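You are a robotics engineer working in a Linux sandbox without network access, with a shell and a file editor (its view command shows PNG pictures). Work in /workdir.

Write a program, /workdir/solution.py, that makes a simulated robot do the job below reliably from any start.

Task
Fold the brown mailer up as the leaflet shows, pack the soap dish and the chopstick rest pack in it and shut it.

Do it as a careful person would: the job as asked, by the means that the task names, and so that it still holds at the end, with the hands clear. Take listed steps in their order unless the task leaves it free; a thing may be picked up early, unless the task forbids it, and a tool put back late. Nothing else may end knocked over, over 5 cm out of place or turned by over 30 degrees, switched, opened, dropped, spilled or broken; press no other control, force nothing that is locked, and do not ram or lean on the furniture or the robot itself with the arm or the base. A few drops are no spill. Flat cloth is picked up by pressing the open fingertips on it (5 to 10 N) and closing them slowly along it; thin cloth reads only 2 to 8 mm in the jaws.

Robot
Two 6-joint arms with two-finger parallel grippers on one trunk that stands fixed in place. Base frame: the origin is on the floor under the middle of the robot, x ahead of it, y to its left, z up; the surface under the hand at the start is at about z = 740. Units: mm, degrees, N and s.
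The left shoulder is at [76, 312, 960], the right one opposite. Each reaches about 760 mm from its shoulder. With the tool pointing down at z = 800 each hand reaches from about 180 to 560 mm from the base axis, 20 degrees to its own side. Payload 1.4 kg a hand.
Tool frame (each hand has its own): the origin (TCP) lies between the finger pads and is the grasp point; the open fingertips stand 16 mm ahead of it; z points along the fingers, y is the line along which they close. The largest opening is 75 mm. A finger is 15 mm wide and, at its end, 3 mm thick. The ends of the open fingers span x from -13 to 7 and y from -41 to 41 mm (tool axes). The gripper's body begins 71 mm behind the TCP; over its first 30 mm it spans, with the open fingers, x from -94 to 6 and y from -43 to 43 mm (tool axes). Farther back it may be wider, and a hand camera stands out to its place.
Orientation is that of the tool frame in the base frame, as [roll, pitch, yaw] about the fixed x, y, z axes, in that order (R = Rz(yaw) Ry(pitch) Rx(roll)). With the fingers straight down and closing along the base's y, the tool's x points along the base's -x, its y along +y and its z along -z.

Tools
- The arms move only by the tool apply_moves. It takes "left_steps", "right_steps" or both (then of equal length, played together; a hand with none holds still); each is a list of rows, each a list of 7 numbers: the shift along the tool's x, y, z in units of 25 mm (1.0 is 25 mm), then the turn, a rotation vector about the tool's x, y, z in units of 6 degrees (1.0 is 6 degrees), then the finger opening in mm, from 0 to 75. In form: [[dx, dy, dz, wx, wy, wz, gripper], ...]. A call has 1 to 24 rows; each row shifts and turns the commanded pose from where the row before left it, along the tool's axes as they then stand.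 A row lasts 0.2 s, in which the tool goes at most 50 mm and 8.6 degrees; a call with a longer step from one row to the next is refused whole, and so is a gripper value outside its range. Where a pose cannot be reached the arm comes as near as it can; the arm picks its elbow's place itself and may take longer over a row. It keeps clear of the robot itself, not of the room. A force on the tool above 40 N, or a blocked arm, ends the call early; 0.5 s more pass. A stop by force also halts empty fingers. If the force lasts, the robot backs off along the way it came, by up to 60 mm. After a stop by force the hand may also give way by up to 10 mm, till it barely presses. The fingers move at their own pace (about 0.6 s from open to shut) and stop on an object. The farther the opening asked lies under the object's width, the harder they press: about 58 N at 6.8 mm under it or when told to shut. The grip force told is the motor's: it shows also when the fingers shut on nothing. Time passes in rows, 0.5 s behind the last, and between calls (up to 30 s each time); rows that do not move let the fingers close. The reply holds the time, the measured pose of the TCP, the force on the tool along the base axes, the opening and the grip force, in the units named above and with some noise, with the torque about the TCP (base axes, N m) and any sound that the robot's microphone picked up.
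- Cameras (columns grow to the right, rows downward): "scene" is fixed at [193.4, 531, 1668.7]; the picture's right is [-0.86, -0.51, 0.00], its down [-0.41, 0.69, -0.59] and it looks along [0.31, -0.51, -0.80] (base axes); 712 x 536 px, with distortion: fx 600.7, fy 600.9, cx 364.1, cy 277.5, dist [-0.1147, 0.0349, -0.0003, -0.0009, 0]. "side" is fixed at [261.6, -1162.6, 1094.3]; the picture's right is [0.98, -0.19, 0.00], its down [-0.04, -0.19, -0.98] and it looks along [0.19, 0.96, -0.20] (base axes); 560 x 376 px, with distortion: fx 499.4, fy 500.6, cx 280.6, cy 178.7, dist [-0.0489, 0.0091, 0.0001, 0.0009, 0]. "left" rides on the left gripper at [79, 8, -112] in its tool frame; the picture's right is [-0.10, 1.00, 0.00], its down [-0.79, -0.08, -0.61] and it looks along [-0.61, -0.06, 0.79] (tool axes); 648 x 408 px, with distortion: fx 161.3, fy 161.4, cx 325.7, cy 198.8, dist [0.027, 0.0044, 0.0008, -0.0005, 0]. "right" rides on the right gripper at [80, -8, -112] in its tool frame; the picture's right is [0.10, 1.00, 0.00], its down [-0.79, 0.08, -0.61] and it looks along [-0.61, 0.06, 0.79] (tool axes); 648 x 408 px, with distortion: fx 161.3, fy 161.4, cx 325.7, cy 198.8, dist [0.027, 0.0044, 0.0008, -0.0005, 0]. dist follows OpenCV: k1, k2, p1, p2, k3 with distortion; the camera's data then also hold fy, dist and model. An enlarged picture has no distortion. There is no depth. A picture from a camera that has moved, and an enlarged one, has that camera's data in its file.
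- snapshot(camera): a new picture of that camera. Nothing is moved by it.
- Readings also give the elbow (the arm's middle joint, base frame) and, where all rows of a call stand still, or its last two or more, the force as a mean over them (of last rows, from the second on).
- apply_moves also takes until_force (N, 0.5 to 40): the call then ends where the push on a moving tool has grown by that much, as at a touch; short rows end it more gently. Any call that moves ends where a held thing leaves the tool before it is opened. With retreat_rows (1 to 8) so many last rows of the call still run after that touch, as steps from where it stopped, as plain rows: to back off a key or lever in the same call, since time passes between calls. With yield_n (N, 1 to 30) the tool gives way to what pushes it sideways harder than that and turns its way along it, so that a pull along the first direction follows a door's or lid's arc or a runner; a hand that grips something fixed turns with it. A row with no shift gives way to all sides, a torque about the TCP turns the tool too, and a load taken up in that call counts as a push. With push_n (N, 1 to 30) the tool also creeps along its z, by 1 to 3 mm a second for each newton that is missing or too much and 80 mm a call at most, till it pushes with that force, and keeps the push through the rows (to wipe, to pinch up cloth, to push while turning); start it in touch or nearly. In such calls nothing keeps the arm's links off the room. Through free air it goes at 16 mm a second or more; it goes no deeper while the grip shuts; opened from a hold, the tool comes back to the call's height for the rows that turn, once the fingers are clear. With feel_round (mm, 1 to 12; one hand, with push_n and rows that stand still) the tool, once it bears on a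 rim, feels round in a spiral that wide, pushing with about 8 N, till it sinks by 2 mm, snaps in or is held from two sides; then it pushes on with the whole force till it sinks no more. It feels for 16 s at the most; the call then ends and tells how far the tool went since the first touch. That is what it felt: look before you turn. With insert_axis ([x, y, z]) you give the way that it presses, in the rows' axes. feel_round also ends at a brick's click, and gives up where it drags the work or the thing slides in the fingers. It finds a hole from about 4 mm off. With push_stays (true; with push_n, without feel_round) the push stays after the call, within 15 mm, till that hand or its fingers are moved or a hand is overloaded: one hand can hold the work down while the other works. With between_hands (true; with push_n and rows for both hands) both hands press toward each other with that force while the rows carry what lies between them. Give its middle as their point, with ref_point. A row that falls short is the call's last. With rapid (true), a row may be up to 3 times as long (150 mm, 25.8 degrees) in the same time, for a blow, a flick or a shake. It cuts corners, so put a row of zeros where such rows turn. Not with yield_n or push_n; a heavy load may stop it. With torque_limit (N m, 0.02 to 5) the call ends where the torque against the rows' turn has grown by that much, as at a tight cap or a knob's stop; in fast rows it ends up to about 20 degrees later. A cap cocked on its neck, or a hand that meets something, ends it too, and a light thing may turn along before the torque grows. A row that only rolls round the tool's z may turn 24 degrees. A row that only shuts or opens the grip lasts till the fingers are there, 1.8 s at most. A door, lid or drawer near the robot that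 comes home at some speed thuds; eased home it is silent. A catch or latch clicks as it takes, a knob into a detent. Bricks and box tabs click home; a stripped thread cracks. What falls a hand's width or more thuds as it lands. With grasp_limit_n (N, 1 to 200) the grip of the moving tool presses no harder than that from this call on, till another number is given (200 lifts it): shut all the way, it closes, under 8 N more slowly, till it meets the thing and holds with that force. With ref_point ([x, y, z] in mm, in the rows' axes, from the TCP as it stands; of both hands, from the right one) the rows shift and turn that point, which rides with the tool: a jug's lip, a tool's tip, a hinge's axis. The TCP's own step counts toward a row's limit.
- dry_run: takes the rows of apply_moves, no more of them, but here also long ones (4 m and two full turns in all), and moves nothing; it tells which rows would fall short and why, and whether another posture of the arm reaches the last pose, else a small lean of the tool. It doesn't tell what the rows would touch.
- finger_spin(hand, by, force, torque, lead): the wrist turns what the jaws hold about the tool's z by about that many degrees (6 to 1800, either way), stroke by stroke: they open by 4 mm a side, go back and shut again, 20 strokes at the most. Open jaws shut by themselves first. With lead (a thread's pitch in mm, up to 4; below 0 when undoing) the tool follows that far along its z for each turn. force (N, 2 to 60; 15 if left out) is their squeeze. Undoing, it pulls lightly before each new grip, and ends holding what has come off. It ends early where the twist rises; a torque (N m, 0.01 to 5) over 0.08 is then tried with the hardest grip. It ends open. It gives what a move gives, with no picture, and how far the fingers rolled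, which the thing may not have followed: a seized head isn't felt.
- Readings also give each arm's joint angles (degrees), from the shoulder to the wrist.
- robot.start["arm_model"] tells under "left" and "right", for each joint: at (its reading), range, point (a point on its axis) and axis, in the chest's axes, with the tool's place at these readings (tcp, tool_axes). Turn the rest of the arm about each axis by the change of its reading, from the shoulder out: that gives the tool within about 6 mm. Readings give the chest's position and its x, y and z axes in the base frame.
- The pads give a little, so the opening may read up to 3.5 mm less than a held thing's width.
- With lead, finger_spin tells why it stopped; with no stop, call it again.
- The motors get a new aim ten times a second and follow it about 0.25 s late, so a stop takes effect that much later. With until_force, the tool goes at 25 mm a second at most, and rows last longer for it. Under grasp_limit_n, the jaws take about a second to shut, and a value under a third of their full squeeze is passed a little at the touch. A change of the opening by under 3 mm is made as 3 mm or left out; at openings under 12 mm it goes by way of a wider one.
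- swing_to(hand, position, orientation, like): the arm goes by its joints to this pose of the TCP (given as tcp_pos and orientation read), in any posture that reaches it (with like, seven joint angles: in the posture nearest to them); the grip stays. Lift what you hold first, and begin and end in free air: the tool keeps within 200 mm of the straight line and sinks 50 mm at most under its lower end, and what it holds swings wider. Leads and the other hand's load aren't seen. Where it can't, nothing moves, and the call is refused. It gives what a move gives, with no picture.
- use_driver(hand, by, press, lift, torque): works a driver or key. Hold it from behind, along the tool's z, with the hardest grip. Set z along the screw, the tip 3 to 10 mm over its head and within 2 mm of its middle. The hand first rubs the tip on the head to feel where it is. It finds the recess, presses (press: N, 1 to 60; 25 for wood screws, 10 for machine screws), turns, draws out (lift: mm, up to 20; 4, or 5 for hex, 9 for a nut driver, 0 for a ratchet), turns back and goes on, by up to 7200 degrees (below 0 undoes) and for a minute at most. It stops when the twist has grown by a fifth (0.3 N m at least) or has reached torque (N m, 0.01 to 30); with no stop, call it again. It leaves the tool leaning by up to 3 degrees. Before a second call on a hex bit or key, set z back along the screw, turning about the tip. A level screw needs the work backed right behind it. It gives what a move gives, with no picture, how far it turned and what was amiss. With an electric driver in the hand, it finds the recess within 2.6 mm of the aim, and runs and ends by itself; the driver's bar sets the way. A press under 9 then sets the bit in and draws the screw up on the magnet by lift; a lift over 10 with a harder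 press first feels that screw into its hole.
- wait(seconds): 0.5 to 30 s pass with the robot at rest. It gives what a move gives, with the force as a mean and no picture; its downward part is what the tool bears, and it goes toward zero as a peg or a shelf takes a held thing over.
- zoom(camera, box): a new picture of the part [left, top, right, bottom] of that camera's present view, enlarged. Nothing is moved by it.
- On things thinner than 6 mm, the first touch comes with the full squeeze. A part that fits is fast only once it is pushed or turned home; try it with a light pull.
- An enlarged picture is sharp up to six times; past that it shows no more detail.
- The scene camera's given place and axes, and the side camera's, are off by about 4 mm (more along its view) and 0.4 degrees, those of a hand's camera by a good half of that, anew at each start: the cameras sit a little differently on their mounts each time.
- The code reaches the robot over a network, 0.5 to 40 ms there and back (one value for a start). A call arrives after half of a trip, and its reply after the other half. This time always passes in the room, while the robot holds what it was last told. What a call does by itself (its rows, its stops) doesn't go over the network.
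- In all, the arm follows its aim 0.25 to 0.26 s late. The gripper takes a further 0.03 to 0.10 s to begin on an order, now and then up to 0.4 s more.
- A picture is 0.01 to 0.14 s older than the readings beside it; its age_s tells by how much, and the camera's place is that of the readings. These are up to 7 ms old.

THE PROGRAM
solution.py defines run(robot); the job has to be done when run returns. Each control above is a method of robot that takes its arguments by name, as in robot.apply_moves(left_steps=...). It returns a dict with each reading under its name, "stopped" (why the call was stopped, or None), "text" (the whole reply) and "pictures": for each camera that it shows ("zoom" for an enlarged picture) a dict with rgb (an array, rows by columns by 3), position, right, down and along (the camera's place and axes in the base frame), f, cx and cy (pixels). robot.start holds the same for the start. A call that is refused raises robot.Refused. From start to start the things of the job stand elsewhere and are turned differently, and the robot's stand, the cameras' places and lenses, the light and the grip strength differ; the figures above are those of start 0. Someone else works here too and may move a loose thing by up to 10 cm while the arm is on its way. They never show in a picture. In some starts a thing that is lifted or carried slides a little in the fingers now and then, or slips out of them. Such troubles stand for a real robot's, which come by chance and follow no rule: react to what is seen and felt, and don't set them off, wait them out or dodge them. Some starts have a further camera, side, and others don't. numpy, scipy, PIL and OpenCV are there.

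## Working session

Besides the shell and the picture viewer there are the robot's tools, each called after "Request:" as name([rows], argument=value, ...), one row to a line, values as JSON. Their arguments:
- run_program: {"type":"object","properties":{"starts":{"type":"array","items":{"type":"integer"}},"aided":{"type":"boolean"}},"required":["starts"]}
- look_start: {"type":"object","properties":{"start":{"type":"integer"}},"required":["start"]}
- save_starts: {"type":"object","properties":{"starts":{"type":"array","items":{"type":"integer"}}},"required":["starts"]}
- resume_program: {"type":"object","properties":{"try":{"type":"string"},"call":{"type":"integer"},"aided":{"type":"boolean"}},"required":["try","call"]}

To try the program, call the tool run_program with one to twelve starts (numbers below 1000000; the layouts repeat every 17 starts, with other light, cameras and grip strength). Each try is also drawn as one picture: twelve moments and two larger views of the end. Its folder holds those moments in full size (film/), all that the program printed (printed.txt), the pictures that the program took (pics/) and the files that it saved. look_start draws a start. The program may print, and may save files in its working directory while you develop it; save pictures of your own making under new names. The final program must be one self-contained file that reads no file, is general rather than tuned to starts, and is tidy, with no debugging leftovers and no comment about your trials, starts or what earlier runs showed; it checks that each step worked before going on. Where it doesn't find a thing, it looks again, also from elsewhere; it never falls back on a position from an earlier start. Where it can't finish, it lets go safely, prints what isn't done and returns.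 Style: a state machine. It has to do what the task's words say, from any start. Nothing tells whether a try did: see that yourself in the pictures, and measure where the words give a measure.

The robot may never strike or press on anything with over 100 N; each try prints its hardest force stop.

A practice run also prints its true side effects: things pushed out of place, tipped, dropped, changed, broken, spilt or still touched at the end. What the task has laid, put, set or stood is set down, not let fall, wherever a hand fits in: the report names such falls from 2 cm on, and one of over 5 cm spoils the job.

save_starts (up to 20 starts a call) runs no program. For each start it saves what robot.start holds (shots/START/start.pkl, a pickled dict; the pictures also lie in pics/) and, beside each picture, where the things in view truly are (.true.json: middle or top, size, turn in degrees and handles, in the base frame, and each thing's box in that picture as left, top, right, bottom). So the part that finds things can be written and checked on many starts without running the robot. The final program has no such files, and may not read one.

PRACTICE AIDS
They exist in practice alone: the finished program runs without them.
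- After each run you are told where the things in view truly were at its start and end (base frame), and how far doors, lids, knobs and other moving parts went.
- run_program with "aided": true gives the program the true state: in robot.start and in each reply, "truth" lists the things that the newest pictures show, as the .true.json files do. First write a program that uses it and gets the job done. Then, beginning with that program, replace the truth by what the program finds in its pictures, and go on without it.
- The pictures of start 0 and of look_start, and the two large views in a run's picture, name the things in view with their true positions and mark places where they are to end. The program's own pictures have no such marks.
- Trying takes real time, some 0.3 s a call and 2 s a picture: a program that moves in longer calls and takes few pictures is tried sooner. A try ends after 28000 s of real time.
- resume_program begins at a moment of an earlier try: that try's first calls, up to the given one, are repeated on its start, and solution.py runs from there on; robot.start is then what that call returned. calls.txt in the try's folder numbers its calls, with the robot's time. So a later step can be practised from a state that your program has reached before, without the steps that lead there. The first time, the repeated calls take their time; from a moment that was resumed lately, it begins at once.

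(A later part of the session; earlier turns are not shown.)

```bash
cd /workdir && cat src/rig.py src/work.py
```

```text
TIP = frame(None, (0, 0, 16))
DOWN = np.diag([-1.0, 1.0, -1.0])
GIVE = np.degrees(1 / vec(80, 80, 80, 20, 20, 20))    # degrees that each joint yields to one N m
DRAG = vec(0.15, 0.45, 0.5, 0.3, 0.15, 0.25)          # degrees that each joint trails by friction


class Trouble(Exception):
    """A step did not work."""


class Aim:
    """A pose for the fingertips, with the opening and the force and torque (N mm) that they are to exert there."""

    def __init__(self, pose, grip=None, force=(0, 0, 0), torque=(0, 0, 0), pace=30.0):
        self.pose, self.grip, self.pace = pose, grip, pace
        self.force, self.torque = np.array(force, float), np.array(torque, float)


def attitude(heading, lean=0.0, roll=0.0, sway=0.0):
    """Tool axes: fingers down, rolled about themselves, tips leaning ahead (and swayed left), then headed."""
    return rot(Z, heading) @ rot(X, sway) @ rot(Y, -lean) @ rot(Z, roll) @ DOWN


def pad_at(R, point, width, facing):
    """The fingertips' pose that puts the end of one pad, the one that faces this way, at the point."""
    return frame(R, point + np.sign(R[:, 1] @ facing) * R[:, 1] * width / 2)


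def rod(a, b, radius):
    along = unit(b - a)
    across = unit(np.cross(along, X if abs(along[0]) < 0.8 else Y))
    return np.array([end + rot(along, turn) @ across * radius for end in (a, b) for turn in range(0, 360, 45)])


class Arm:
    """One arm: its readings, its calibration, and the rows that take its fingertips along a path."""

    def __init__(self, start, hand):
        self.hand = hand
        self.kin = Kinematics(start, hand)
        self.side = self.kin.side
        self.bias, self.sag, self.mount = np.zeros(6), np.zeros(3), np.zeros(6)
        self.read(start)
        self.rest()
        self.camera = inv(self.reading) @ View(start["pictures"][hand]).pose

    def read(self, reply):
        R = Rotation.from_euler("xyz", reply[self.hand + "_orientation"], degrees=True).as_matrix()
        self.reading = frame(R, reply[self.hand + "_tcp_pos"])
        self.q = self.kin.solve(self.reading)[0]
        self.force = np.array(reply[self.hand + "_ft_force"], float)
        self.width = float(np.clip(reply[self.hand + "_grip_width"], 0, 75))

    def rest(self):
        """Take the measured pose as the commanded one, as the robot does after a stop."""
        self.command, self.q_aim, self.trim = self.reading.copy(), self.q.copy(), np.zeros(6)
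        self.aim = Aim(self.tip, self.width)

    def error(self, q):
        """How far the joints truly are from their readings: an offset, and a sag under the hand's weight."""
        _, points, axes = self.kin.chain(q)
        hand = points[5] + 80 * self.side * axes[5]
        levers = np.einsum("ni,ni->n", np.cross(hand - points[1:4], -Z), axes[1:4]) / 1000
        return self.bias + np.r_[0, self.sag * levers, 0, 0]

    @property
    def tool(self):
        return self.kin.chain(self.q + self.error(self.q))[0]

    @property
    def tip(self):
        return self.tool @ TIP

    def room(self, poses):
        """Degrees left to the nearest joint limit in the worst of these fingertip poses."""
        return float(self.kin.solve(np.array(poses) @ inv(TIP))[1].min())

    def bearing(self, point):
        """Heading and distance of a point from the arm's base."""
        x, y, _ = point - apply(self.kin.chest, self.kin.base)
        return atan2(y, x), math.hypot(x, y)

    def hulls(self):
        """Convex bodies that enclose the arm."""
        tool, points, axes = self.kin.chain(self.q + self.error(self.q))
        links = [rod(points[1], points[2], 50), rod(points[2], points[3], 62), rod(points[3], points[5], 45),
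                 rod(points[4] + 55 * axes[4], points[4] - 55 * axes[4], 38)]
        return [apply(tool, hull) for hull in hand_hulls(self.width)] + links

    def row(self, aim):
        """The row that leads to this aim, allowing for the joints' friction and softness."""
        q = self.kin.solve(aim.pose @ inv(TIP))[0]
        q = q - self.error(q)
        step = q - self.q_aim
        self.trim += (DRAG * np.sign(step) - self.trim) * (1 - np.exp(-np.abs(step) / 0.3))
        _, points, axes = self.kin.chain(q)
        torque = np.einsum("ni,ni->n", np.cross(aim.pose[:3, 3] - points, aim.force) + aim.torque, axes) / 1000
        command = self.kin.chain(q + self.trim + GIVE * torque)[0]
        change = inv(self.command) @ command
        excess = max(np.linalg.norm(change[:3, 3]) / 49, np.linalg.norm(rotvec(change[:3, :3])) / 8.5, 1.0)
        command = blend(self.command, command, 1 / excess)
        change = inv(self.command) @ command
        self.command, self.q_aim, self.aim = command, q, aim
        return [float(x) for x in (*change[:3, 3] / 25, *rotvec(change[:3, :3]) / 6, np.clip(aim.grip, 0, 75))]

    def spread(self, aims):
        """Fill in the aims so that each is one row from the last."""
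        out, last = [], self.aim
        for aim in aims:
            grip = last.grip if aim.grip is None else aim.grip
            push = np.linalg.norm(aim.force - last.force)
            turn = np.linalg.norm(rotvec(last.pose[:3, :3].T @ aim.pose[:3, :3]))
            count = max(1, math.ceil(max(np.linalg.norm(aim.pose[:3, 3] - last.pose[:3, 3]) / aim.pace,
                                         (turn + push) / 6.0, push / 3.0) - 1e-6))
            out += [Aim(blend(last.pose, aim.pose, s), grip, last.force + s * (aim.force - last.force),
                        last.torque + s * (aim.torque - last.torque)) for s in np.arange(1, count + 1) / count]
            last = out[-1]
        return out

    def route(self, goal, grip=None, height=0.0):
        """Aims that lead to the goal at no less than this height, turning the way that the joints allow."""
        ends = [shifted(T, max(0.0, TABLE + height - T[2, 3]) * Z) for T in (self.aim.pose, goal)]
        a, b = self.kin.solve(np.array(ends) @ inv(TIP))[0]
        count = math.ceil(max(np.abs(b - a).max() / 20, np.linalg.norm(ends[1][:3, 3] - ends[0][:3, 3]) / 120, 1))
        between = []
        for s in np.arange(1, count) / count:
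            swung = self.kin.chain(a + s * (b - a))[0] @ TIP
            straight = frame(swung[:3, :3], blend(*ends, s)[:3, 3])
            between.append(straight if self.room([straight]) > 3 else swung)
        return [Aim(ends[0])] + [Aim(T, grip, pace=40) for T in between + [ends[1]]] + [Aim(goal, grip)]


class Rig:
    """The robot with both arms and its cameras."""

    def __init__(self, robot):
        self.robot = robot
        self.arms = {hand: Arm(robot.start, hand) for hand in HANDS}
        self.fixed = {name: View(picture) for name, picture in robot.start["pictures"].items() if name not in HANDS}
        self.calibrated = False
        self.heard = ""

    def send(self, rows, squeeze):
        options = {"grasp_limit_n": squeeze} if squeeze else {}
        reply = self.robot.apply_moves(**{hand + "_steps": steps for hand, steps in rows.items()}, **options)
        for arm in self.arms.values():
            arm.read(reply)
            if "now the measured one" in reply["text"]:
                arm.rest()
        self.heard += reply["text"]
        if reply["stopped"] or "out of reach" in reply["text"]:
            raise Trouble(reply["stopped"] or "a pose was out of reach")

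    def move(self, paths, squeeze=None):
        """Play a list of aims for each of the given arms, together; squeeze limits the grip force from now on."""
        paths = {arm: arm.spread(aims) for arm, aims in paths.items()}
        for arm, path in paths.items():
            if arm.room([aim.pose for aim in path]) < min(0.0, arm.room([arm.aim.pose]) - 1):
                raise Trouble(f"the {arm.hand} hand cannot reach {np.round(path[-1].pose[:3, 3])}")
        count = max(map(len, paths.values()))
        for first in range(0, count, 24):
            self.send({arm.hand: [arm.row(path[min(i, len(path) - 1)]) for i in range(first, min(first + 24, count))]
                       for arm, path in paths.items()}, squeeze)

    def settle(self, *arms):
        """In free air, nudge the joints until the readings are at the aim."""
        for _ in range(3):
            rows = {}
            for arm in arms:
                miss, aim = np.linalg.norm(arm.tip[:3, 3] - arm.aim.pose[:3, 3]), arm.aim
                if miss > 14:
                    arm.rest()
                elif miss > 1.2:
                    arm.trim += 0.6 * np.clip(arm.q_aim - arm.q, -1, 1)
                if miss > 1.2:
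                    rows[arm.hand] = [arm.row(aim)]
            if not rows:
                break
            self.send(rows, None)

    def view(self, camera, around=None):
        """A new picture, enlarged around some points if given, with its pose corrected and the arms marked in it."""
        if around is None:
            view = View(self.robot.snapshot(camera=camera)["pictures"][camera])
        else:
            whole = self.fixed[camera]
            px = whole.project(around)
            half = whole.size * np.clip((np.ptp(px, axis=0) / whole.size).max() / 2 + 0.03, 0.12, 0.5)
            middle = np.clip((px.min(0) + px.max(0)) / 2, half, whole.size - half)
            box = [int(x) for x in (*(middle - half), *(middle + half))]
            view = View(self.robot.zoom(camera=camera, box=box)["pictures"]["zoom"])
        view.name = camera
        if camera in HANDS:
            arm = self.arms[camera]
            view.given = arm.tool @ twist(arm.camera[:3, 3], arm.mount) @ arm.camera
            view.pivot = arm.tip[:3, 3]
            mm, degrees = (1.2, 0.35) if self.calibrated else (8, 4)
            loaded = 1 + np.linalg.norm(arm.aim.force) / 6
            view.doubt = np.diag(np.repeat([mm * loaded, degrees * loaded], 3) ** 2)
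        else:
            view.given = twist(view.pivot, self.fixed[camera].offset) @ view.pose
            if self.calibrated:
                view.doubt = np.diag(np.repeat([0.4, 0.02], 3) ** 2)
        view.pose = view.given.copy()
        for arm in self.arms.values():
            stalk = [rod(apply(arm.tool, (0, 0, -124)), apply(arm.tool, (105, 0, -124)), 18)]
            cover(view, arm.hulls()[:-4] if arm.hand == camera else arm.hulls() + stalk, 3)
        return view

    def calibrate(self, sightings, pose):
        """Find the joints' and cameras' errors from views of the flat blank, each fitted to the given pose.

        A sighting is a fitted view with the joint readings at its time. Returns the blank's corrected pose.
        """
        start = {"left": 0, "right": 15, **{name: 36 + 6 * i for i, name in enumerate(self.fixed)}}
        arm_prior = [2.5] * 6 + [1.5] * 3 + [2.0] * 3 + [0.25] * 3
        prior = np.array(arm_prior * 2 + [30, 30, 1, 0.01, 0.01, 10] + [4, 4, 4, 0.4, 0.4, 0.4] * len(self.fixed))

        def take(x):
            for hand, arm in self.arms.items():
                arm.bias, arm.sag, arm.mount = np.split(x[start[hand]:start[hand] + 15], [6, 9])
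            for name, whole in self.fixed.items():
                whole.offset = x[start[name]:start[name] + 6]
            return twist(pose[:3, 3], x[30:36])

        def misfit(x):
            shift, out = take(x), [x / prior]
            for view, q in sightings:
                if view.name in HANDS:
                    arm = self.arms[view.name]
                    camera = arm.kin.chain(q + arm.error(q))[0] @ twist(arm.camera[:3, 3], arm.mount) @ arm.camera
                    centre, scale = view.pivot, np.repeat([0.7, 0.2], 3)
                else:
                    camera = twist(view.pivot, self.fixed[view.name].offset) @ view.given
                    centre, scale = pose[:3, 3], np.repeat([0.3, 0.3], 3)
                gap = shift @ view.pose @ inv(camera)
                out.append(np.r_[apply(gap, centre) - centre, rotvec(gap[:3, :3])] / scale)
            return np.concatenate(out)

        x = np.zeros(len(prior))
        J = np.array([misfit(d) for d in np.eye(len(x)) * 0.01]).T * 100 - 100 * misfit(x)[:, None]
        for _ in range(5):
            x = x - np.linalg.lstsq(J, misfit(x), rcond=None)[0]
        self.calibrated = np.sqrt(np.mean(misfit(x)[len(x):] ** 2)) < 2.0
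        shift = take(x * self.calibrated)
        for arm in self.arms.values():
            arm.aim = Aim(arm.kin.chain(arm.q_aim + arm.error(arm.q_aim))[0] @ TIP, arm.aim.grip)
        if not self.calibrated:
            raise Trouble("the views of the blank do not agree")
        return shift @ pose


FULL = 200.0                      # the grip limit that means none
CENTRE = frame(None, (0, 60, 0))  # the middle of the flat blank
DEPTH = ndimage.distance_transform_edt(RASTER > 0) / 2


class Crease:
    """A place on a crease, with the directions in which its panel lies flat (out) and rises (up)."""

    def __init__(self, mailer, name, along=0.0):
        parent, point, axis, _ = PANELS[name]
        T = mailer.frames()[NAMES.index(parent)]
        self.point = apply(T, vec(*point, CARD / 2 + 0.5) + along * np.abs(axis))
        self.axis, self.up = T[:3, :3] @ axis, T[:3, 2]
        self.out = np.cross(self.up, self.axis)

    def ray(self, angle):
        return cos(angle) * self.out + sin(angle) * self.up

    def at(self, angle, radius, behind=0.0):
        """A point of the panel at this fold, or behind its outer face."""
        return self.point + radius * self.ray(angle) - behind * self.ray(angle + 90)

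    def hand(self, tilt, lean, way):
        """Tool axes with the jaws across the crease, tilted toward the parent panel and leaning along the crease."""
        ahead = way * self.axis
        level = np.column_stack([ahead, np.cross(self.up, ahead), self.up])
        return rot(self.axis, tilt) @ level @ attitude(0, lean)


class Worker:
    """The skills that the job is made of."""

    def __init__(self, robot):
        self.rig = Rig(robot)
        self.left, self.right = self.arms = [self.rig.arms[hand] for hand in HANDS]
        self.mailer = None
        self.edge = self.far = None

    def look(self, **unsure):
        """Bring the mailer's model up to date; tells how far its corners have moved."""
        before = self.mailer
        for attempt in range(3):
            guess = relocate(self.rig.view("scene"), before) if attempt else before
            corners = np.vstack(guess.hulls())
            views = [self.rig.view(name, corners) for name in self.rig.fixed] + [self.rig.view(hand) for hand in HANDS]
            found = track(views, guess, unsure if attempt < 2 else {**dict.fromkeys(FOLDS, 20), **unsure})
            if found.quality > 0.5:
                self.mailer = found
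                floor = before.hulls()[0]
                return np.linalg.norm(found.hulls()[0] - floor, axis=1).max()
        raise Trouble("the mailer is not to be seen as expected")

    def expect(self, doubt=15, **angles):
        """Look at creases that should now be folded about this far."""
        self.mailer = self.mailer.copy(**angles)
        self.look(**dict.fromkeys(angles, doubt))

    def clearance(self):
        """The height at which the fingertips pass over the mailer."""
        return max(np.vstack(self.mailer.hulls())[:, 2].max() - TABLE + 35, 70) if self.mailer else 150

    def park(self, *arms):
        places = {arm: frame(attitude(arm.side * 35, 15), (300, -arm.side * 400, TABLE + 190)) for arm in arms}
        away = {arm: arm.route(place, None, 110) for arm, place in places.items()
                if not np.allclose(place, arm.aim.pose, atol=0.1)}
        if away:
            self.rig.move(away)

    def approach(self, plan, height=90):
        """Bring the hands to the start of a plan, and plan anew while the mailer is found moved."""
        for _ in range(4):
            paths = plan()
            self.rig.move({arm: arm.route(path[0].pose, path[0].grip, height) for arm, path in paths.items()}, FULL)
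            if self.look() < 10:
                return plan()
        raise Trouble("the mailer does not stay in place")

    def easiest(self, arm, paths, enough=12.0):
        """The first of these paths that leaves the joints enough room, or else the one that leaves the most."""
        return max(paths, key=lambda path: min(arm.room([aim.pose for aim in path]), enough))

    def locate(self, name):
        """The pose of an item on the table, if need be after looking from other places."""
        for x, y in ((0, 0), (430, 330), (300, 520), (380, 130)):
            if x:
                self.rig.move({arm: arm.route(frame(attitude(0, 20), (x, -arm.side * y, TABLE + 260)), 0, 260)
                               for arm in self.arms})
            pose = find_item([self.rig.view(camera) for camera in ("scene", *HANDS)], name, self.mailer, self.edge)
            if pose is not None:
                return pose
        raise Trouble(f"the {name} is not to be seen")

    def transfer(self, name, goals, height):
        """Set an item down at one of these poses."""
        def plan(item):
            options = []
            for arm in self.arms:
                heading = arm.bearing(item[:3, 3])[0]
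                for goal, way, lean in itertools.product(goals, (0, 180), range(0, 31, 5)):
                    R = rot(rot(Z, heading) @ Y, -lean) @ attitude(yaw_of(item) + way)
                    take = frame(R, item[:3, 3] + Z * (4 + 30 * abs(R[2, 1])))
                    put = goal @ inv(item) @ take
                    room = arm.room([take, put, shifted(take, Z * height), shifted(put, Z * height)])
                    cost = lean + 120 * abs(R[2, 1]) + arm.bearing(item[:3, 3])[1] / 20 + goals_cost(goal)
                    options.append((20 * min(room, 8) + 0.05 * room - cost, arm, take, put))
            return max(options, key=lambda option: option[0])[1:]

        def goals_cost(goal):
            return 0.1 * [g is goal for g in goals].index(True)

        item = self.locate(name)
        for _ in range(4):
            arm, take, put = plan(item)
            self.park(*(other for other in self.arms if other is not arm))
            self.rig.move({arm: arm.route(shifted(take, Z * 50), 75, height)}, FULL)
            before, item = item, self.locate(name)
            if np.linalg.norm(plan(item)[1] - take) < 12:
                break
        arm, take, put = plan(item)
        self.rig.move({arm: arm.route(shifted(take, Z * 22), 75, 40)})
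        self.rig.settle(arm)
        self.rig.move({arm: [Aim(take, 75, pace=8)]})
        self.rig.move({arm: [Aim(take, 0)] * 6}, 10)
        self.rig.move({arm: [Aim(shifted(take, Z * 15), pace=8)] + arm.route(shifted(put, Z * height), None, height)})
        if abs(arm.width - ITEMS[name][0][1]) > 8:
            raise Trouble(f"the {name} is not in the hand")
        self.rig.settle(arm)
        self.rig.move({arm: [Aim(shifted(put, Z * 12), pace=20), Aim(put, force=-1.5 * Z, pace=4)]})
        self.rig.move({arm: [Aim(put, arm.width + 12)] * 3 + [Aim(shifted(put, Z * height), pace=20)]})

    def slide(self, goal):
        """One stroke that drags the flat blank toward a pose, under a fingertip of each hand."""
        def plan():
            start = self.mailer.pose @ CENTRE
            shift = 1.3 * ((goal @ CENTRE)[:3, 3] - start[:3, 3]) * (1, 1, 0)
            shift *= min(1.0, 130 / np.linalg.norm(shift))
            outline = apply(inv(start), np.vstack(self.mailer.hulls()))
            for share in (1, 0.6, 0.3, 0):
                turn = share * np.clip(1.25 * wrap(yaw_of(goal) - self.mailer.yaw), -55, 55)
                poses = [frame(rot(Z, s * turn) @ start[:3, :3], start[:3, 3] + s * shift) for s in np.linspace(0, 1, 13)]
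                reach = [apply(T, outline)[:, 0].max() for T in poses]
                if max(reach) <= max(self.far - 15, reach[0]):
                    break
            paths = {}
            for arm in self.arms:
                toward = start[:3, :3].T @ rot(Z, -turn / 2) @ (-arm.side * Y)
                spots = [radius * toward + Z * (CARD + 1) for radius in range(160, 60, -5)]
                spot = next(p for p in spots if DEPTH[tuple(((apply(CENTRE, p)[:2] - RASTER_ORIGIN) * 2).astype(int)[::-1])] > 14)
                points = [apply(T, spot) for T in poses]
                heading, distance = max(map(arm.bearing, points), key=lambda bearing: bearing[1])
                R = attitude(heading, np.clip((distance - 440) / 4, 10, 35))
                pull = [3.5 * unit(b - a) - 5 * Z for a, b in zip(points, points[1:])]
                paths[arm] = [Aim(frame(R, points[0] + 40 * Z), 0), Aim(frame(R, points[0]), pace=10),
                              Aim(frame(R, points[0]), force=-5 * Z),
                              *(Aim(frame(R, p), force=f) for p, f in zip(points[1:], pull)),
                              Aim(frame(R, points[-1])), Aim(frame(R, points[-1] + 70 * Z))]
            self.guess = blend(start, poses[-1], 0.75) @ inv(CENTRE)
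            return paths

        self.rig.move(self.approach(plan, 60))
        self.mailer = find_blank([self.rig.view(camera) for camera in ("scene", *HANDS)])
        self.look()

    def lever(self, arm, name, length, along, tilt):
        """Raise a panel a step: one finger pins its parent while the other lifts its edge as the hand tilts."""
        double = name.startswith("inner")
        rest = min(self.mailer.angles[name] * (1 + double), 48.0)
        pin, bite = 69 - length * cos(rest), length * sin(rest)
        press, squeeze, tilt = (24, 20, 22) if bite < 5 else (16, 13, tilt)
        moment = 190 if name in ("front", "tuck") else 110
        tilts = np.linspace(0, tilt, math.ceil(tilt / 5) + 1)[1:]
        lifts = np.minimum(1.0, (bite + pin * sin(tilts)) / length)
        widths = pin * cos(tilts) + length * np.sqrt(1 - lifts ** 2)
        shut = lifts[-1] > 0.7
        last = pin * cos(tilt) + 3 if shut else widths[-1]

        def path(crease, lean, way):
            foot = crease.point - pin * crease.out + 2 * Z

            def aim(tilt, width, grip, force, moment=0.0, share=1.0):
                T = pad_at(crease.hand(tilt, lean, way), foot + 3 * Z * sin(max(tilt, 0)), width, crease.out)
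                return Aim(T, grip, -force * Z, share * np.cross(foot - T[:3, 3], -force * Z) + moment * crease.axis, 4)

            down = aim(-2.2, 75, 75, 0)
            leave = frame(crease.hand(0, lean, way), crease.point + 10 * crease.out + 40 * Z)
            return [Aim(shifted(down.pose, Z * (bite + 25)), 75), Aim(shifted(down.pose, 5 * Z), pace=10),
                    down, aim(-2.2, 75, 75, press, 0, 0.7), *[aim(-2.2, 69, 58, press, 0, 0.7)] * 5,
                    *(aim(t, w, max(w - 9, pin * cos(t) + 3), press, moment * min(t / 14, 1 + t / 100))
                      for t, w in zip(tilts, widths)),
                    *(aim(tilt, w, max(w - 9, last), press, 1.5 * moment) for w in np.linspace(widths[-1], last, 8 * shut)),
                    *[aim(tilt, last, last - 9 * (not shut), press, 1.3 * moment)] * 2,
                    *(aim(tilt, w, w, 0.7 * press) for w in np.linspace(last, 75, 5)[1:]),
                    aim(tilt, 75, 75, 0), Aim(leave), Aim(shifted(leave, 45 * Z))]

        def plan():
            crease = Crease(self.mailer, "top" + name[-1] if double else name, along)
            return {arm: self.easiest(arm, [path(crease, lean, way) for lean in (0, 10, 20) for way in (1, -1)])}

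        aims = self.approach(plan)[arm]
        self.rig.move({arm: aims[:2]})
        self.rig.settle(arm)
        reached = tilt + (90 if shut else math.degrees(math.asin(lifts[-1])))
        self.mailer = self.mailer.copy(**{name: 0.55 * (reached / (1 + double) - 11)})
        self.rig.move({arm: aims[2:]}, squeeze)
        self.look(**{name: (8 + 0.15 * reached) / (1 + double)})

    def press_over(self, arm, name, length, along, angle):
        """Take a standing panel by its very edge and bend it over, so that it stays steeper."""
        rest = self.mailer.angles[name]
        moment = 380 if name in ("front", "tuck") else 230

        def path(crease, lean, way):
            def aim(a, grip, load):
                tilt = np.interp(a, (60, 90, 135, 180), (-10, 8, 15, 0))
                bend = moment / length * np.clip((a - rest) / (135 - rest), 0, 1.2)
                force = load * (bend * crease.ray(a + 90) - np.interp(a, (rest, 90, 135, 160), (2, 5, 3, 0)) * crease.ray(a))
                return Aim(frame(crease.hand(tilt, lean, way), crease.at(a, length - 5, np.interp(a, (90, 135), (0, 2)))),
                           grip, force, pace=6)

            start, steps = aim(rest, 25, 0), np.linspace(rest, angle, math.ceil((angle - rest) / 6) + 1)
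            end = aim(max(rest, 75), 25, 0)
            return [Aim(shifted(start.pose, 30 * Z), 25), start, *[aim(rest, 0, 0)] * 7, *(aim(a, 0, 1) for a in steps),
                    *[aim(angle, 0, 1)] * 2, *(aim(a, 14, 0.5) for a in steps[::-2] if a > 90), end, Aim(shifted(end.pose, 40 * Z))]

        def plan():
            crease = Crease(self.mailer, name, along)
            return {arm: self.easiest(arm, [path(crease, lean, way) for lean in (0, 10, 20) for way in (1, -1)])}

        aims = self.approach(plan)[arm]
        self.rig.move({arm: aims[:2]})
        self.rig.settle(arm)
        self.rig.move({arm: aims[2:]}, 12)
        self.expect(10, **{name: 0.55 * (angle - 15)})

    def carry(self, goal):
        """Move the mailer over the table to a pose, held by its front wall."""
        def plan():
            crease, options = Crease(self.mailer, "front"), []
            angle = min(self.mailer.angles["front"] + 8, 90)
            for arm, along, lean, way, share in itertools.product(self.arms, (30, -30), (0, 15), (1, -1), (1, 0.7, 0.4)):
                hold = frame(crease.hand(angle - 90, lean, way), crease.at(angle - 4, 38) + along * crease.axis)
                poses = [blend(self.mailer.pose, goal, s) @ inv(self.mailer.pose) @ hold for s in np.linspace(0, share, 7)]
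                poses = [shifted(hold, -50 * hold[:3, 2]), *poses, shifted(poses[-1], -50 * poses[-1][:3, 2])]
                room = arm.room(poses)
                options.append((10 * min(room, 8) + 30 * share + 0.1 * (room - lean), arm, poses))
            _, arm, poses = max(options, key=lambda option: option[0])
            self.park(*(other for other in self.arms if other is not arm))
            return {arm: [Aim(poses[0], 30), Aim(poses[1], pace=12), *[Aim(poses[1], 0)] * 4,
                          *(Aim(T, pace=15) for T in poses[2:-1]), *[Aim(poses[-2], 30)] * 3, Aim(poses[-1])]}

        for _ in range(4):
            miss = inv(goal) @ self.mailer.pose
            if np.linalg.norm(miss[:2, 3]) < 15 and abs(yaw_of(miss)) < 5:
                return
            paths = self.approach(plan, 110)
            (aims,) = paths.values()
            self.rig.move(paths)
            self.mailer.pose = aims[-2].pose @ inv(aims[1].pose) @ self.mailer.pose
            self.look(front=5)
        raise Trouble("the mailer could not be brought to its place")
```

```bash
cd /workdir && cat src/job.py exp/dev.py exp/all.py mk.py dry.py
```

```text
class Job(Worker):
    """The states of the job. Each does a step, checks it and names the state that follows."""

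    def survey(self):
        """Find the blank and the table's margins, and calibrate the arms and cameras on the blank."""
        self.park(*self.arms)
        views = [self.rig.view(camera) for camera in ("scene", *HANDS)]
        blank = find_blank(views)
        for view in views:
            learn_card(view, blank)
        blank = fit_mailer(views, blank, FLAT, {}, (24, 18, 14, 10, 7, 5, 4, 3, 3))
        middle, sightings = apply(blank.pose @ CENTRE, np.zeros(3)), []
        for dx, dy, z, lean, roll, sway in ((0, 170, 110, 0, 0, 0), (-60, 110, 50, 25, -45, 10), (0, 140, 60, 15, 60, 0),
                                            (30, 150, 40, 20, 10, 40), (-40, 130, 60, 10, 100, 0), (0, 260, 100, 10, 20, 0)):
            centre = vec(np.clip(middle[0], 350, 440) + dx, np.clip(middle[1], -50, 50), TABLE + z)
            self.rig.move({arm: [Aim(frame(attitude(arm.side * 25, lean, arm.side * roll, arm.side * sway),
                                           centre - arm.side * dy * Y), 0)] for arm in self.arms}, FULL)
            sightings += [(self.rig.view(arm.hand), arm.q) for arm in self.arms]
        sightings += [(self.rig.view(name, np.vstack(blank.hulls())), None) for name in self.rig.fixed]
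        good = []
        for view, q in sightings:
            learn_card(view, blank)
            if fit_mailer([view], blank, [1e-3] * 6, {}, (24, 24, 18, 14, 10, 10, 7, 5, 4, 3, 3)).quality > 0.65:
                good.append((view, q))
        names = [view.name for view, _ in good]
        if min(names.count(hand) for hand in HANDS) < 4 or "scene" not in names:
            raise Trouble("the blank is not to be seen well")
        self.mailer = Mailer(self.rig.calibrate(good, blank.pose))
        self.edge, self.far = find_margins(self.rig.view("scene"), self.mailer)
        return "clear_table"

    def clear_table(self):
        """Put the items aside, out of the blank's way."""
        for name in ITEMS:
            place = self.locate(name)[:3, 3]
            if abs(place[1]) < 430 or place[0] > 480:
                spot = (max(self.edge + 80, 380), math.copysign(465, place[1]), TABLE)
                self.transfer(name, [frame(rot(Z, yaw), spot) for yaw in (0, 180, 30, -30, 150, -150, 60, -60, 120, -120, 90, -90)], 45)
                return "clear_table"
        return "place_blank"

    def place_blank(self):
        """Drag the blank until it lies crosswise, with its lid to one side."""
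        side = 1 if abs(self.mailer.yaw) > 90 else -1
        self.lid_arm, self.front_arm = (self.right, self.left)[::side]
        goal = frame(rot(Z, 90 + 90 * side), (np.clip(self.far - 285, 365, 400), 40 * side, TABLE))
        miss = inv(goal) @ self.mailer.pose
        if np.linalg.norm(miss[:2, 3]) < 18 and abs(yaw_of(miss)) < 6:
            return "lift_tuck"
        self.slide(goal)
        return "place_blank"

    def lift_tuck(self):
        """Bend the tuck flap up far enough for a finger to get under it."""
        if self.mailer.angles["tuck"] > 24:
            return "raise_back"
        self.park(self.front_arm)
        self.lever(self.lid_arm, "tuck", 54.2, 0, 50)
        return "lift_tuck"

    def raise_back(self):
        """Hold the floor down, lift the lid with a fingertip and press the back wall over."""
        holder, pusher = self.front_arm, self.lid_arm

        def lift(crease, lean, way):
            def aim(angle, radius, moment):
                R = crease.hand(np.interp(angle, (90, 145), (-58, -35)), lean, way)
                return Aim(frame(R, crease.at(angle, radius, 3 * (angle > 60))), 0, moment / radius * crease.ray(angle + 90), pace=15)

            tuck = self.mailer.angles["tuck"]
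            under = 176 + max(54 * cos(tuck) - (54 * sin(tuck) - 8.5) / 1.28, 10)
            first, last = aim(1.3, under + 25, 0), aim(55, 110, 0)
            return [Aim(shifted(first.pose, 30 * Z), 0), first, aim(1.3, under, 0), aim(8, under - 8, 100),
                    *(aim(a, min(under - 14, 196), 250) for a in range(16, 61, 11)),
                    *(aim(a, r, 280) for a, r in ((66, 170), (70, 130), (75, 90), (82, 60))),
                    *(aim(a, 46, 2.7 * a) for a in range(90, 147, 7)), *[aim(146, 46, 400)] * 2,
                    *(aim(a, 48, 2 * (a - 70)) for a in range(130, 69, -15)), last, Aim(shifted(last.pose, 90 * crease.out + 20 * Z))]

        def hold(crease, lean, way):
            spot = frame(crease.hand(56, lean, way), crease.point - 88 * crease.out + 4 * Z)
            return [Aim(shifted(spot, 30 * Z), 0), Aim(spot, pace=10), Aim(spot, force=-22 * Z)]

        def plan():
            crease = Crease(self.mailer, "back")
            return {arm: self.easiest(arm, [path(crease, lean, way) for lean in (0, 10, 20) for way in (1, -1)])
                    for arm, path in ((holder, hold), (pusher, lift))}

        paths = self.approach(plan)
        self.rig.move({holder: paths[holder], pusher: paths[pusher][:2]})
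        self.rig.settle(pusher)
        self.mailer = self.mailer.copy(back=68)
        self.rig.move({pusher: paths[pusher][2:]})
        self.rig.move({holder: paths[holder][1::-1]})
        self.look(back=12, lid=8, tuck=8)
        return "raise_front"

    def raise_front(self):
        """Lever the front wall up, and bend it over until it stays steep."""
        self.park(self.lid_arm)
        along = -35 * np.sign(self.mailer.pose[0, 0])
        if self.mailer.angles["front"] < 50:
            self.lever(self.front_arm, "front", 60, along, 32)
            return "raise_front"
        self.press_over(self.front_arm, "front", 60, along, 146)
        return "turn_box"

    def turn_box(self):
        self.carry(frame(rot(Z, -90), (390, 0, TABLE)))
        return None


import pickle, os, traceback, builtins, base64, zlib
np.set_printoptions(suppress=True,precision=1,linewidth=200)
OUT=[]
def print(*a,**k): OUT.append(' '.join(map(str,a)))
class Counter:
    def __init__(s,robot,n=0): s._r=robot; s.n=n; s.start=robot.start; s.Refused=robot.Refused; s.truth={}; s.log=[]; s.t=0
    def __getattr__(s,name):
        f=getattr(s._r,name)
        def call(**kw):
            s.n+=1
            r=f(**kw)
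            s.t=r.get('time',s.t)
            if name=='apply_moves': s.truth={}
            for t in r.get('truth') or []: s.truth[t['name']]=t
            s.log.append((s.n,name,kw,{k:v for k,v in r.items() if k!='pictures'}))
            for line in r['text'].split('\n'):
                if name=='apply_moves' and not line.startswith(('left_','right_','chest','time','stops so','left joints','right joints')): print('   !',s.n,line[:150])
            return r
        return call
SHORT={'front wall':'front','back wall':'back','lid':'lid','tuck flap':'tuck'}
for a,b in (('right','R'),('left','L')):
    for c,d in (('front ear','front_ear'),('back ear','back_ear'),('outer wall','outer'),('wall top','top'),('inner wall','inner'),('lid wing','wing')): SHORT[a+' '+c]=d+b
def true_angles(robot): return {SHORT[k[13:]]:t['now'] for k,t in sorted(robot.truth.items()) if 'now' in t}
def nm(k): return k.replace('front_ear','fe').replace('back_ear','be')
LAST={}
def tr(robot):
    m=robot.truth.get('brown mailer');A=true_angles(robot)
    s=(f"box {m['centre'][0]:.0f},{m['centre'][1]:.0f},{m['yaw']:.0f}"+(f" tilt{m['tilt']} " if m['tilt'] else ' ') if m else '')+' '.join(f"{nm(k)}={a:.0f}" for k,a in A.items() if abs(a-LAST.get(k,0))>1.5)
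    LAST.update({k:a for k,a in A.items() if abs(a-LAST.get(k,0))>1.5});return s
def s1(rig,a,tag=''):
    print(f'[{rig.robot.n}] {tag}',f"{a.hand[0]} e{a.tip[:3,3]-a.aim.pose[:3,3]} F{a.force.round()} w{a.width:.0f}",tr(rig.robot))
def peek(job,tag='',arms=(),p=None,size=90,cams=None):
    if 'DRY' in globals(): return
    p=job.mailer.pose[:3,3]+40*Z if p is None else p
    for c in cams or list(job.rig.fixed)[-1:]: job.rig.view(c,p+size*np.vstack([np.eye(3),-np.eye(3)])) if c not in HANDS else job.rig.view(c)
    for a in arms: s1(job.rig,a,tag)
    if not arms: print(f'[{job.rig.robot.n}] {tag}',tr(job.rig.robot))
class Pk(pickle.Pickler):
    def persistent_id(s,o): return 'robot' if isinstance(o,Counter) else o.__name__ if isinstance(o,type) and globals().get(o.__name__) is o and o is not Rotation else None
def dump(o,path):
    with open(path,'wb') as f: Pk(f).dump(o)
def undump(data,robot=None):
    import io
    u=pickle.Unpickler(io.BytesIO(data));u.persistent_load=lambda k:robot if k=='robot' else globals()[k];return u.load()
def checkpoint(job,state=None):
    if 'DRY' in globals(): return
    for v in job.rig.fixed.values(): v.rgb=v.covered=None
    dump((job,state,LAST),f'cp{job.rig.robot.n}.pkl');print(f'== {state} cp{job.rig.robot.n} t{job.rig.robot.t:.0f}')
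def restore(robot):
    job,state,last=undump(zlib.decompress(base64.b64decode(STATE)),robot);LAST.update(last);robot.n=STATE_N;return job,state
_look,_track=Worker.look,track
def track(views,guess,unsure):
    for v in views: v.mask=np.packbits(v.covered)
    pre=[{k:(x.copy() if hasattr(x,'copy') else x) for k,x in v.__dict__.items() if k not in('rgb','covered')} for v in views]
    f=_track(views,guess,unsure);r=ROBOT[0];A=true_angles(r);m=r.truth.get('brown mailer')
    bad=[f'{nm(k)}:{f.angles[k]:.0f}/{a:.0f}' for k,a in A.items() if not k.startswith(('top','inner')) and abs(f.angles[k]-a)>4]
    bad+=[f'knee{t}:{x:.0f}/{y:.0f}' for t in 'RL' if 'top'+t in A and 'inner'+t in A for x,y in [(f.angles['top'+t]+f.angles['inner'+t],A['top'+t]+A['inner'+t])] if abs(x-y)>4]
    if m and (np.linalg.norm(f.pose[:2,3]-m['centre'][:2])>8 or abs(wrap(f.yaw-m['yaw']))>2): bad.append(f'pose{f.pose[:2,3]}{f.yaw:.0f}')
    TRACKS.append((r.n,pre,guess,unsure,f,A,m))
    t=tr(r) if A else f'{f.pose[:2,3].round()} {f.yaw:.0f} '+' '.join(f'{nm(k)}={f.angles[k]:.0f}' for k in unsure)
    if unsure or bad or f.quality<.6 or '=' in t: print(f'[{r.n}] q{f.quality:.2f}',t,'BAD '+' '.join(bad) if bad else '')
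    return f
ROBOT=[];TRACKS=[]
def play(job,state,until=None):
    last=None
    for _ in range(60):
        if state!=last: checkpoint(job,state)
        if state in (None,until): break
        last,state=state,getattr(job,state)()
def run(robot):
    robot=Counter(robot);ROBOT.append(robot);t=time.time()
    try: main(robot)
    except Exception as e: print('EXC',repr(e)[:150],[(f.name,f.lineno) for f in traceback.extract_tb(e.__traceback__)][2:])
    pickle.dump(robot.log,open('log.pkl','wb'));dump(TRACKS,'tracks.pkl')
    open('out.txt','w').write('\n'.join(OUT)+'\n'); builtins.print('real',round(time.time()-t),OUT[-1][:100])
def main(robot):
    job,state=restore(robot) if 'STATE' in globals() else (Job(robot),'survey')
    play(job,state)
import sys,base64,glob,zlib
s=''.join(open(f'src/{n}.py').read() for n in ('base','model','fit','rig','find','work','job'))+open('exp/dev.py').read()+open(f'exp/{sys.argv[1]}.py').read()
if len(sys.argv)>2:
    f=glob.glob(f'runs/{sys.argv[2]}*/cp{sys.argv[3]}.pkl')[0]
    s+=f"\nSTATE={base64.b64encode(zlib.compress(open(f,'rb').read()))!r}\nSTATE_N={sys.argv[-1]}\n"
compile(s,'s','exec');open('solution.py','w').write(s)
"""kinematic dry run of solution.py: joint room, slab, table, panel and arm-arm clearance"""
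import sys,traceback,geo,builtins,numpy as np,os
G={'__name__':'dry','DRY':True};exec(open('solution.py').read(),G)
Arm,Rig,Worker,Job=G['Arm'],G['Rig'],G['Worker'],G['Job'];P=builtins.print
def where(): return '<'.join(f'{f.name}:{f.lineno}' for f in traceback.extract_stack()[::-1] if f.filename=='<string>' and f.name not in('move','send','<listcomp>','<dictcomp>','run','play','main'))[:70]
row0=Arm.row
def row(s,aim):
    r=row0(s,aim);qc,room=s.kin.solve(s.command);s.__dict__.setdefault('trace',[]).append((qc,room,aim.grip,s.q_aim));s.last=s.trace[-1];return r
Arm.row=row
ROWS=[0];JOB=[];PANEL=os.environ.get('PANEL','lid tuck wingL wingR').split()
def send(s,rows,squeeze):
    n=max(map(len,rows.values()));ROWS[0]+=n+2.5;s.robot.n+=1;w=[(99,)]*5
    f=sys._getframe()
    while f and not isinstance(f.f_locals.get('self',f.f_locals.get('job')),Worker): f=f.f_back
    m=f.f_locals.get('self',f.f_locals.get('job')).mailer
    for i in sorted({*range(0,n,3),n-1}):
        C={}
        for a in s.arms.values():
            q,room,g,qa=a.trace[i] if a.hand in rows else getattr(a,'last',(a.q,99,a.width,a.q))
            C[a]=geo.arm_parts(a.kin,q,g,a.side)
            if a.hand in rows:
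                w[0]=min(w[0],(round(room),a.hand,str(q.round())));w[1]=min(w[1],geo.nearest(C[a],geo.SLAB)+(a.hand,))
                R={k:h for k,h in geo.arm_parts(a.kin,qa+a.error(qa),g,a.side).items() if k not in('h0','h4','h1','h5')}
                w[3]=min(w[3],min((round(h[:,2].min()-740),k,a.hand) for k,h in R.items()))
                if m and m.angles['back']>20: w[4]=min(w[4],geo.nearest(R,{k:h for k,h in zip(G['NAMES'],m.hulls()) if k in PANEL})+(a.hand,))
        w[2]=min(w[2],geo.nearest(*C.values()))
    bad=[f'{k}{x}' for k,x,l in zip(('room','slab','arms','table','panel'),w,(5,30,35,8,10)) if x[0]<l]
    if bad: P(*bad,where())
    for a in s.arms.values():
        a.trace=[];a.q=a.q_aim.copy();a.reading=a.kin.chain(a.q)[0];a.width=a.aim.grip
Rig.send=send
def move(self,paths,squeeze=None):
    paths={arm:arm.spread(aims) for arm,aims in paths.items()};n=max(map(len,paths.values()))
    self.send({arm.hand:[arm.row(p[min(i,len(p)-1)]) for i in range(n)] for arm,p in paths.items()},squeeze)
Rig.move=move;Rig.settle=lambda *a:0
Worker.look=lambda s,**k:0
def survey(s):
    x,y,yaw=eval(os.environ.get('AT','390,40,180'));s.mailer=G['Mailer'](G['frame'](G['rot'](G['Z'],yaw),(x,y,740)));s.edge,s.far=240,700
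    s.lid_arm,s.front_arm=(s.right,s.left)[::1 if abs(yaw)>90 else -1];return 'lift_tuck'
Job.survey=survey
class Fake(geo.FakeRobot):
    Refused=ValueError
    def __getattr__(s,n): return lambda **k:{'text':''}
try: G['main'](G['Counter'](Fake(12)))
except Exception as e: P('EXC',repr(e),[(f.name,f.lineno) for f in traceback.extract_tb(e.__traceback__)][1:])
P('dry done',round(ROWS[0]*.2),'s')
```

```bash
cd /workdir && cat src/find.py geo.py | head -230; python3 mk.py all
```

```text
CELL = 4.0
MAP = np.stack(np.meshgrid(np.arange(-60, 1000, CELL), np.arange(-760, 760, CELL), indexing="ij"), -1)


def from_above(view, z):
    """The view laid on the level z, cell by cell of the map, and where it shows that level."""
    points = np.column_stack([MAP.reshape(-1, 2), np.full(MAP[..., 0].size, z)])
    px, ok = in_sight(view, points, 1)
    smooth = cv2.GaussianBlur(view.rgb.astype(np.float32), (0, 0), 0.8)
    return sample(smooth, px.reshape(MAP.shape)), ok.reshape(MAP.shape[:2])


def is_blue(rgb):
    tint = chroma(rgb)
    return (tint[..., 1] < -0.2) & (tint.sum(-1) < -0.55)


def is_table(rgb):
    tint = chroma(rgb)
    return (tint[..., 0] < -0.1) & (tint[..., 1] > -0.05) & (rgb.mean(-1) > 20)


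def is_card(rgb):
    tint = chroma(rgb)
    return (tint[..., 0] > 0.06) & (tint[..., 1] > 0.2) & (tint.sum(-1) > 0.38) & (rgb.mean(-1) > 35)


def is_pale(rgb):
    return (chroma(rgb)[..., 0] > -0.08) & (rgb.mean(-1) > 90)


ITEMS = {"soap dish": (vec(94, 54, 18), is_blue), "chopstick rest pack": (vec(85, 48, 17), is_pale)}


def best_place(votes, inside, size, yaws, allowed):
    """The pose on the table at which a shape covers the most votes and its surroundings the fewest."""
    cells = np.stack(np.meshgrid(*[np.arange(-size, size + 1, CELL)] * 2, indexing="ij"), -1)
    best = (-np.inf, None)
    for yaw in yaws:
        shape = inside(cells @ rot(Z, yaw)[:2, :2]).astype(np.float32)
        width = 2 * round(math.sqrt(shape.sum()) / 16 + 2) + 1
        pattern = 2 * shape - cv2.dilate(shape, cv2.getStructuringElement(cv2.MORPH_ELLIPSE, (width, width)))
        score = cv2.filter2D(votes, -1, pattern / np.abs(pattern).sum(), borderType=cv2.BORDER_CONSTANT)
        score[~allowed] = -np.inf
        at = np.unravel_index(np.argmax(score), score.shape)
        if score[at] > best[0]:
            best = (score[at], frame(rot(Z, yaw), (*MAP[at], TABLE)))
    return best


def vote(views, z, is_thing):
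    """For each cell of the map, from 1 where the views show the thing to -1 where they show the table."""
    votes, count = np.zeros((2, *MAP.shape[:2]), np.float32)
    for view in views:
        rgb, seen = from_above(view, z)
        seen &= np.linalg.norm(MAP - view.pose[:2, 3], axis=-1) < 2.2 * (view.pose[2, 3] - z)
        votes += seen * (is_thing(rgb).astype(np.float32) - is_table(rgb))
        count += seen
    return votes / np.maximum(count, 1)


def find_blank(views):
    """The flat blank's rough pose."""
    allowed = (MAP[..., 0] > 180) & (MAP[..., 0] < 700)
    votes = vote(views, TABLE + CARD, is_card)
    return Mailer(best_place(votes, lambda uv: panel_at(uv) >= 0, 320, range(-180, 180, 3), allowed)[1])


def relocate(view, mailer):
    """The rough pose of a partly folded mailer that has been moved, from its silhouette."""
    votes, before = vote([view], TABLE, is_card), from_above(view, TABLE)[1]
    cover(view, mailer.hulls(), 0)
    silhouette = (before & ~from_above(view, TABLE)[1]).astype(np.float32)
    centre = mailer.pose[:2, 3]
    allowed = np.linalg.norm(MAP - centre, axis=-1) < 200
    place = best_place(votes, lambda d: sample(silhouette, ((d + centre - MAP[0, 0]) / CELL)[..., ::-1]) > 0.5,
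                       400, range(-60, 61, 3), allowed)[1]
    return Mailer(place @ frame(rot(Z, mailer.yaw)), mailer.angles)


def find_margins(view, mailer):
    """Where the table begins, and where the free part of it ends at the leaflet (both along x)."""
    cover(view, mailer.hulls(), 4)
    rgb, seen = from_above(view, TABLE)
    x, y = MAP[..., 0], MAP[..., 1]
    table = ndimage.binary_opening(is_table(rgb) & seen, np.ones((3, 3))) & (np.abs(y) < 560) & (x > 160)
    edge = np.percentile(np.where(table, x, 999).min(0)[table.any(0)], 15)
    upright = ndimage.binary_opening(~is_table(rgb) & seen, np.ones((23, 23)))
    return edge, np.where(upright & (np.abs(y) < 330) & (x > edge + 300), x, 900).min()


def find_item(views, name, mailer, edge):
    """The pose of an item that lies on the table, or None."""
    size, is_item = ITEMS[name]
    for view in views:
        cover(view, mailer.hulls(), 2)
        view.thing = cv2.GaussianBlur((~is_table(cv2.GaussianBlur(view.rgb, (0, 0), 0.7))).astype(np.float32), (0, 0), 1.2)
    allowed = (MAP[..., 0] > edge) & (MAP[..., 0] < 760) & (np.abs(MAP[..., 1]) < 660)
    score, rough = best_place(vote(views, TABLE + 0.7 * size[2], is_item),
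                              lambda uv: np.all(np.abs(uv) < size[:2] / 2 + 2, -1), 72, range(0, 180, 6), allowed)
    if score < 0.45:
        return None
    corners = np.array([(a, b, c) for a in (-0.5, 0.5) for b in (-0.5, 0.5) for c in (0, 1)]) * size

    def placed(x):
        return rough @ frame(rot(Z, x[2]), (x[0], x[1], 0))

    def mismatch(x):
        total = 0.0
        for view in seeing:
            hull = cv2.convexHull(view.project(apply(placed(x), corners)).astype(np.float32))[:, 0]
            sides = np.roll(hull, -1, 0) - hull
            lengths = np.linalg.norm(sides, axis=1, keepdims=True) + 1e-6
            px = hull + np.linspace(0.15, 0.85, 12)[:, None, None] * sides
            out = 2 * sides[:, ::-1] * (1, -1) / lengths
            free = sample((~view.covered).astype(np.float32), px + out)
            total += np.sum((sample(view.thing, px + out) - sample(view.thing, px - out)) * free * lengths[:, 0])
        return total

    seeing = [view for view in views if in_sight(view, apply(rough, corners))[1].sum() >= 3]
    simplex = np.vstack([np.zeros(3), 3 * np.eye(3)])
    return placed(optimize.minimize(mismatch, simplex[0], method="Nelder-Mead",
                                    options={"initial_simplex": simplex, "xatol": 0.1, "fatol": 0.5}).x)
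from tools import *
from scipy.spatial import ConvexHull
def cyl(a,b,r,n=10):
    a,b=np.array(a,float),np.array(b,float);d=unit(b-a);e=unit(np.cross(d,X if abs(d[0])<.8 else Y));f=np.cross(d,e)
    return np.array([p+r*(e*math.cos(t)+f*math.sin(t)) for p in (a,b) for t in np.arange(n)*2*math.pi/n])
def arm_parts(kin,q,grip,side):
    T,P,A=kin.chain(q);out={}
    for k,h in enumerate(hand_hulls(grip)): out[f'h{k}']=apply(T,h)
    Rc=rot(Y,-38);c=vec(80,-8*side,-112)
    out['cam']=apply(T,np.array([(x,y,z) for x in(-10,10) for y in(-10,10) for z in(-21,0)])@Rc.T+c)
    out['stalk']=apply(T,cyl((-20,0,-124),c+Rc@vec(0,0,-13),6,4))
    out['motor']=cyl(P[4]+A[4]*8,P[4]-A[4]*48,33)
    j=P[4]+A[4]*((P[5]-P[4])@A[4])
    out['link']=cyl(P[3],P[3]+(j-P[3])*.6,33)
    out['j4']=cyl(P[3]-35*A[3],P[3]+35*A[3],30)
    d=unit(P[3]-P[2]);n=np.cross(d,A[2])
    out['fore']=cyl(P[2]+60*d+45*n,P[3],30)
    out['upper']=cyl(P[1],P[2],36)
    return out
def draw_parts(im,view,parts,s=1,col=(0,255,255)):
    for h in parts.values():
        px=(view.project(h)+.5)*s-.5
        cv2.polylines(im,[cv2.convexHull((px*16).astype(np.int32))],True,col,1,cv2.LINE_AA,4)

import base64
def gap(a,b):
    ca,cb=a.mean(0),b.mean(0);far=np.linalg.norm(ca-cb)-np.linalg.norm(a-ca,axis=1).max()-np.linalg.norm(b-cb,axis=1).max()
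    if far>80: return far
    D=(a[:,None]-b[None]).reshape(-1,3)
    w=optimize.nnls(np.vstack([D.T,np.full(len(D),100.)]),vec(0,0,0,100),maxiter=5000)[0]
    return float(np.linalg.norm(D.T@w/w.sum()))
def nearest(A,B):
    d=min((gap(a,b),i,j) for i,a in A.items() for j,b in B.items());return (round(d[0],1),d[1],d[2])
SLAB={'slab':np.array([(x,y,z) for x in(-60,160) for y in(-430,430) for z in(785,845)],float)}
def load(run,n):
    import __main__
    def rich(o):
        if isinstance(o,tuple) and len(o)==3 and isinstance(o[0],str) and o[0]=='@':
            x=object.__new__(globals()[o[1]]); x.__dict__.update(rich(o[2])); return x
        if isinstance(o,dict): return {k:rich(v) for k,v in o.items()}
        if isinstance(o,list): return [rich(v) for v in o]
        return o
    return rich(pickle.load(open(glob.glob(f'/workdir/runs/{run}*/cp{n}.pkl')[0],'rb')))
def posed(arm,aim,cmd=False):
    p=aim.pose[:3,3];b=math.degrees(math.atan2(p[1]+300*arm.side,p[0]-60))
    q,room=arm.kin.solve(aim.pose@inv(TIP))
    if cmd:
        _,P,A=arm.kin.chain(q);q=q+GIVE*np.einsum("ni,ni->n",np.cross(p-P,aim.force),A)/1000
        room=min(room,float(np.min(np.minimum(q-arm.kin.range[:,0],arm.kin.range[:,1]-q))))
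    return arm_parts(arm.kin,q,aim.grip or 0,arm.side),q,room
def panels(m):
    return {n:apply(T,[(u,v,z) for u,v in PANELS[n][3] for z in(0,CARD)]) for n,T in zip(NAMES,m.frames())}
def check(aims,m=None,tag=''):
    C={a:posed(a,x,True) for a,x in aims.items()};Rl={a:posed(a,x)[0] for a,x in aims.items()};s=tag
    for a,(p,q,room) in C.items():
        low=min((h[:,2].min()-TABLE,k) for k,h in Rl[a].items() if k not in('h0','h4'))
        s+=f' | {a.hand[0]} room {room:.0f} slab {nearest(p,SLAB)[0]:.0f} low {low[0]:.0f}{low[1]}'
        if m:
            for k,h in panels(m).items():
                d=nearest(Rl[a],{k:h})
                if d[0]<12: s+=f' {k}:{d[0]:.0f}{d[1]}'
    if len(C)==2: s+=f' | arms {nearest(*[c[0] for c in C.values()])} real {nearest(*Rl.values())[0]}'
    print(s);return list(Rl.values())
def render(parts,m,eye=(-.5,-1,.6),size=380,span=520):
    d=-unit(eye);r=unit(np.cross(d,Z));dn=np.cross(d,r);c=m.pose[:3,3]+Z*90
    im=np.full((size,size,3),(90,130,105),np.uint8);zb=np.full((size,size),1e9);yy,xx=np.mgrid[:size,:size]
    for P,col in [(panels(m),(215,170,110))]+[(p,k) for p,k in zip(parts,((120,120,200),(200,110,110)))]:
        for h in P.values():
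            L=(h-c)@np.array([r,dn,d]).T*size/span+(size/2,size/2,0);H=ConvexHull(L,qhull_options='QJ')
            for f,e in zip(H.simplices,H.equations):
                if e[2]>-.02: continue
                mk=np.zeros((size,size),np.uint8);cv2.fillConvexPoly(mk,(L[f,:2]*16).astype(np.int32),1,8,4);i=np.nonzero(mk)
                z=np.clip(-(e[0]*i[1]+e[1]*i[0]+e[3])/e[2],L[f,2].min(),L[f,2].max());o=z<zb[i];i=(i[0][o],i[1][o])
                zb[i]=z[o];im[i]=np.array(col)*(.6+.4*(e[:3]@unit((-.4,-.6,-.7))))
    return im
def pad(R,p,w,toward): return frame(R,np.array(p,float)+np.sign(R[:,1]@toward)*R[:,1]*w/2)
_s=FakeRobot(12).start;L,R=Arm(_s,'left'),Arm(_s,'right')
```

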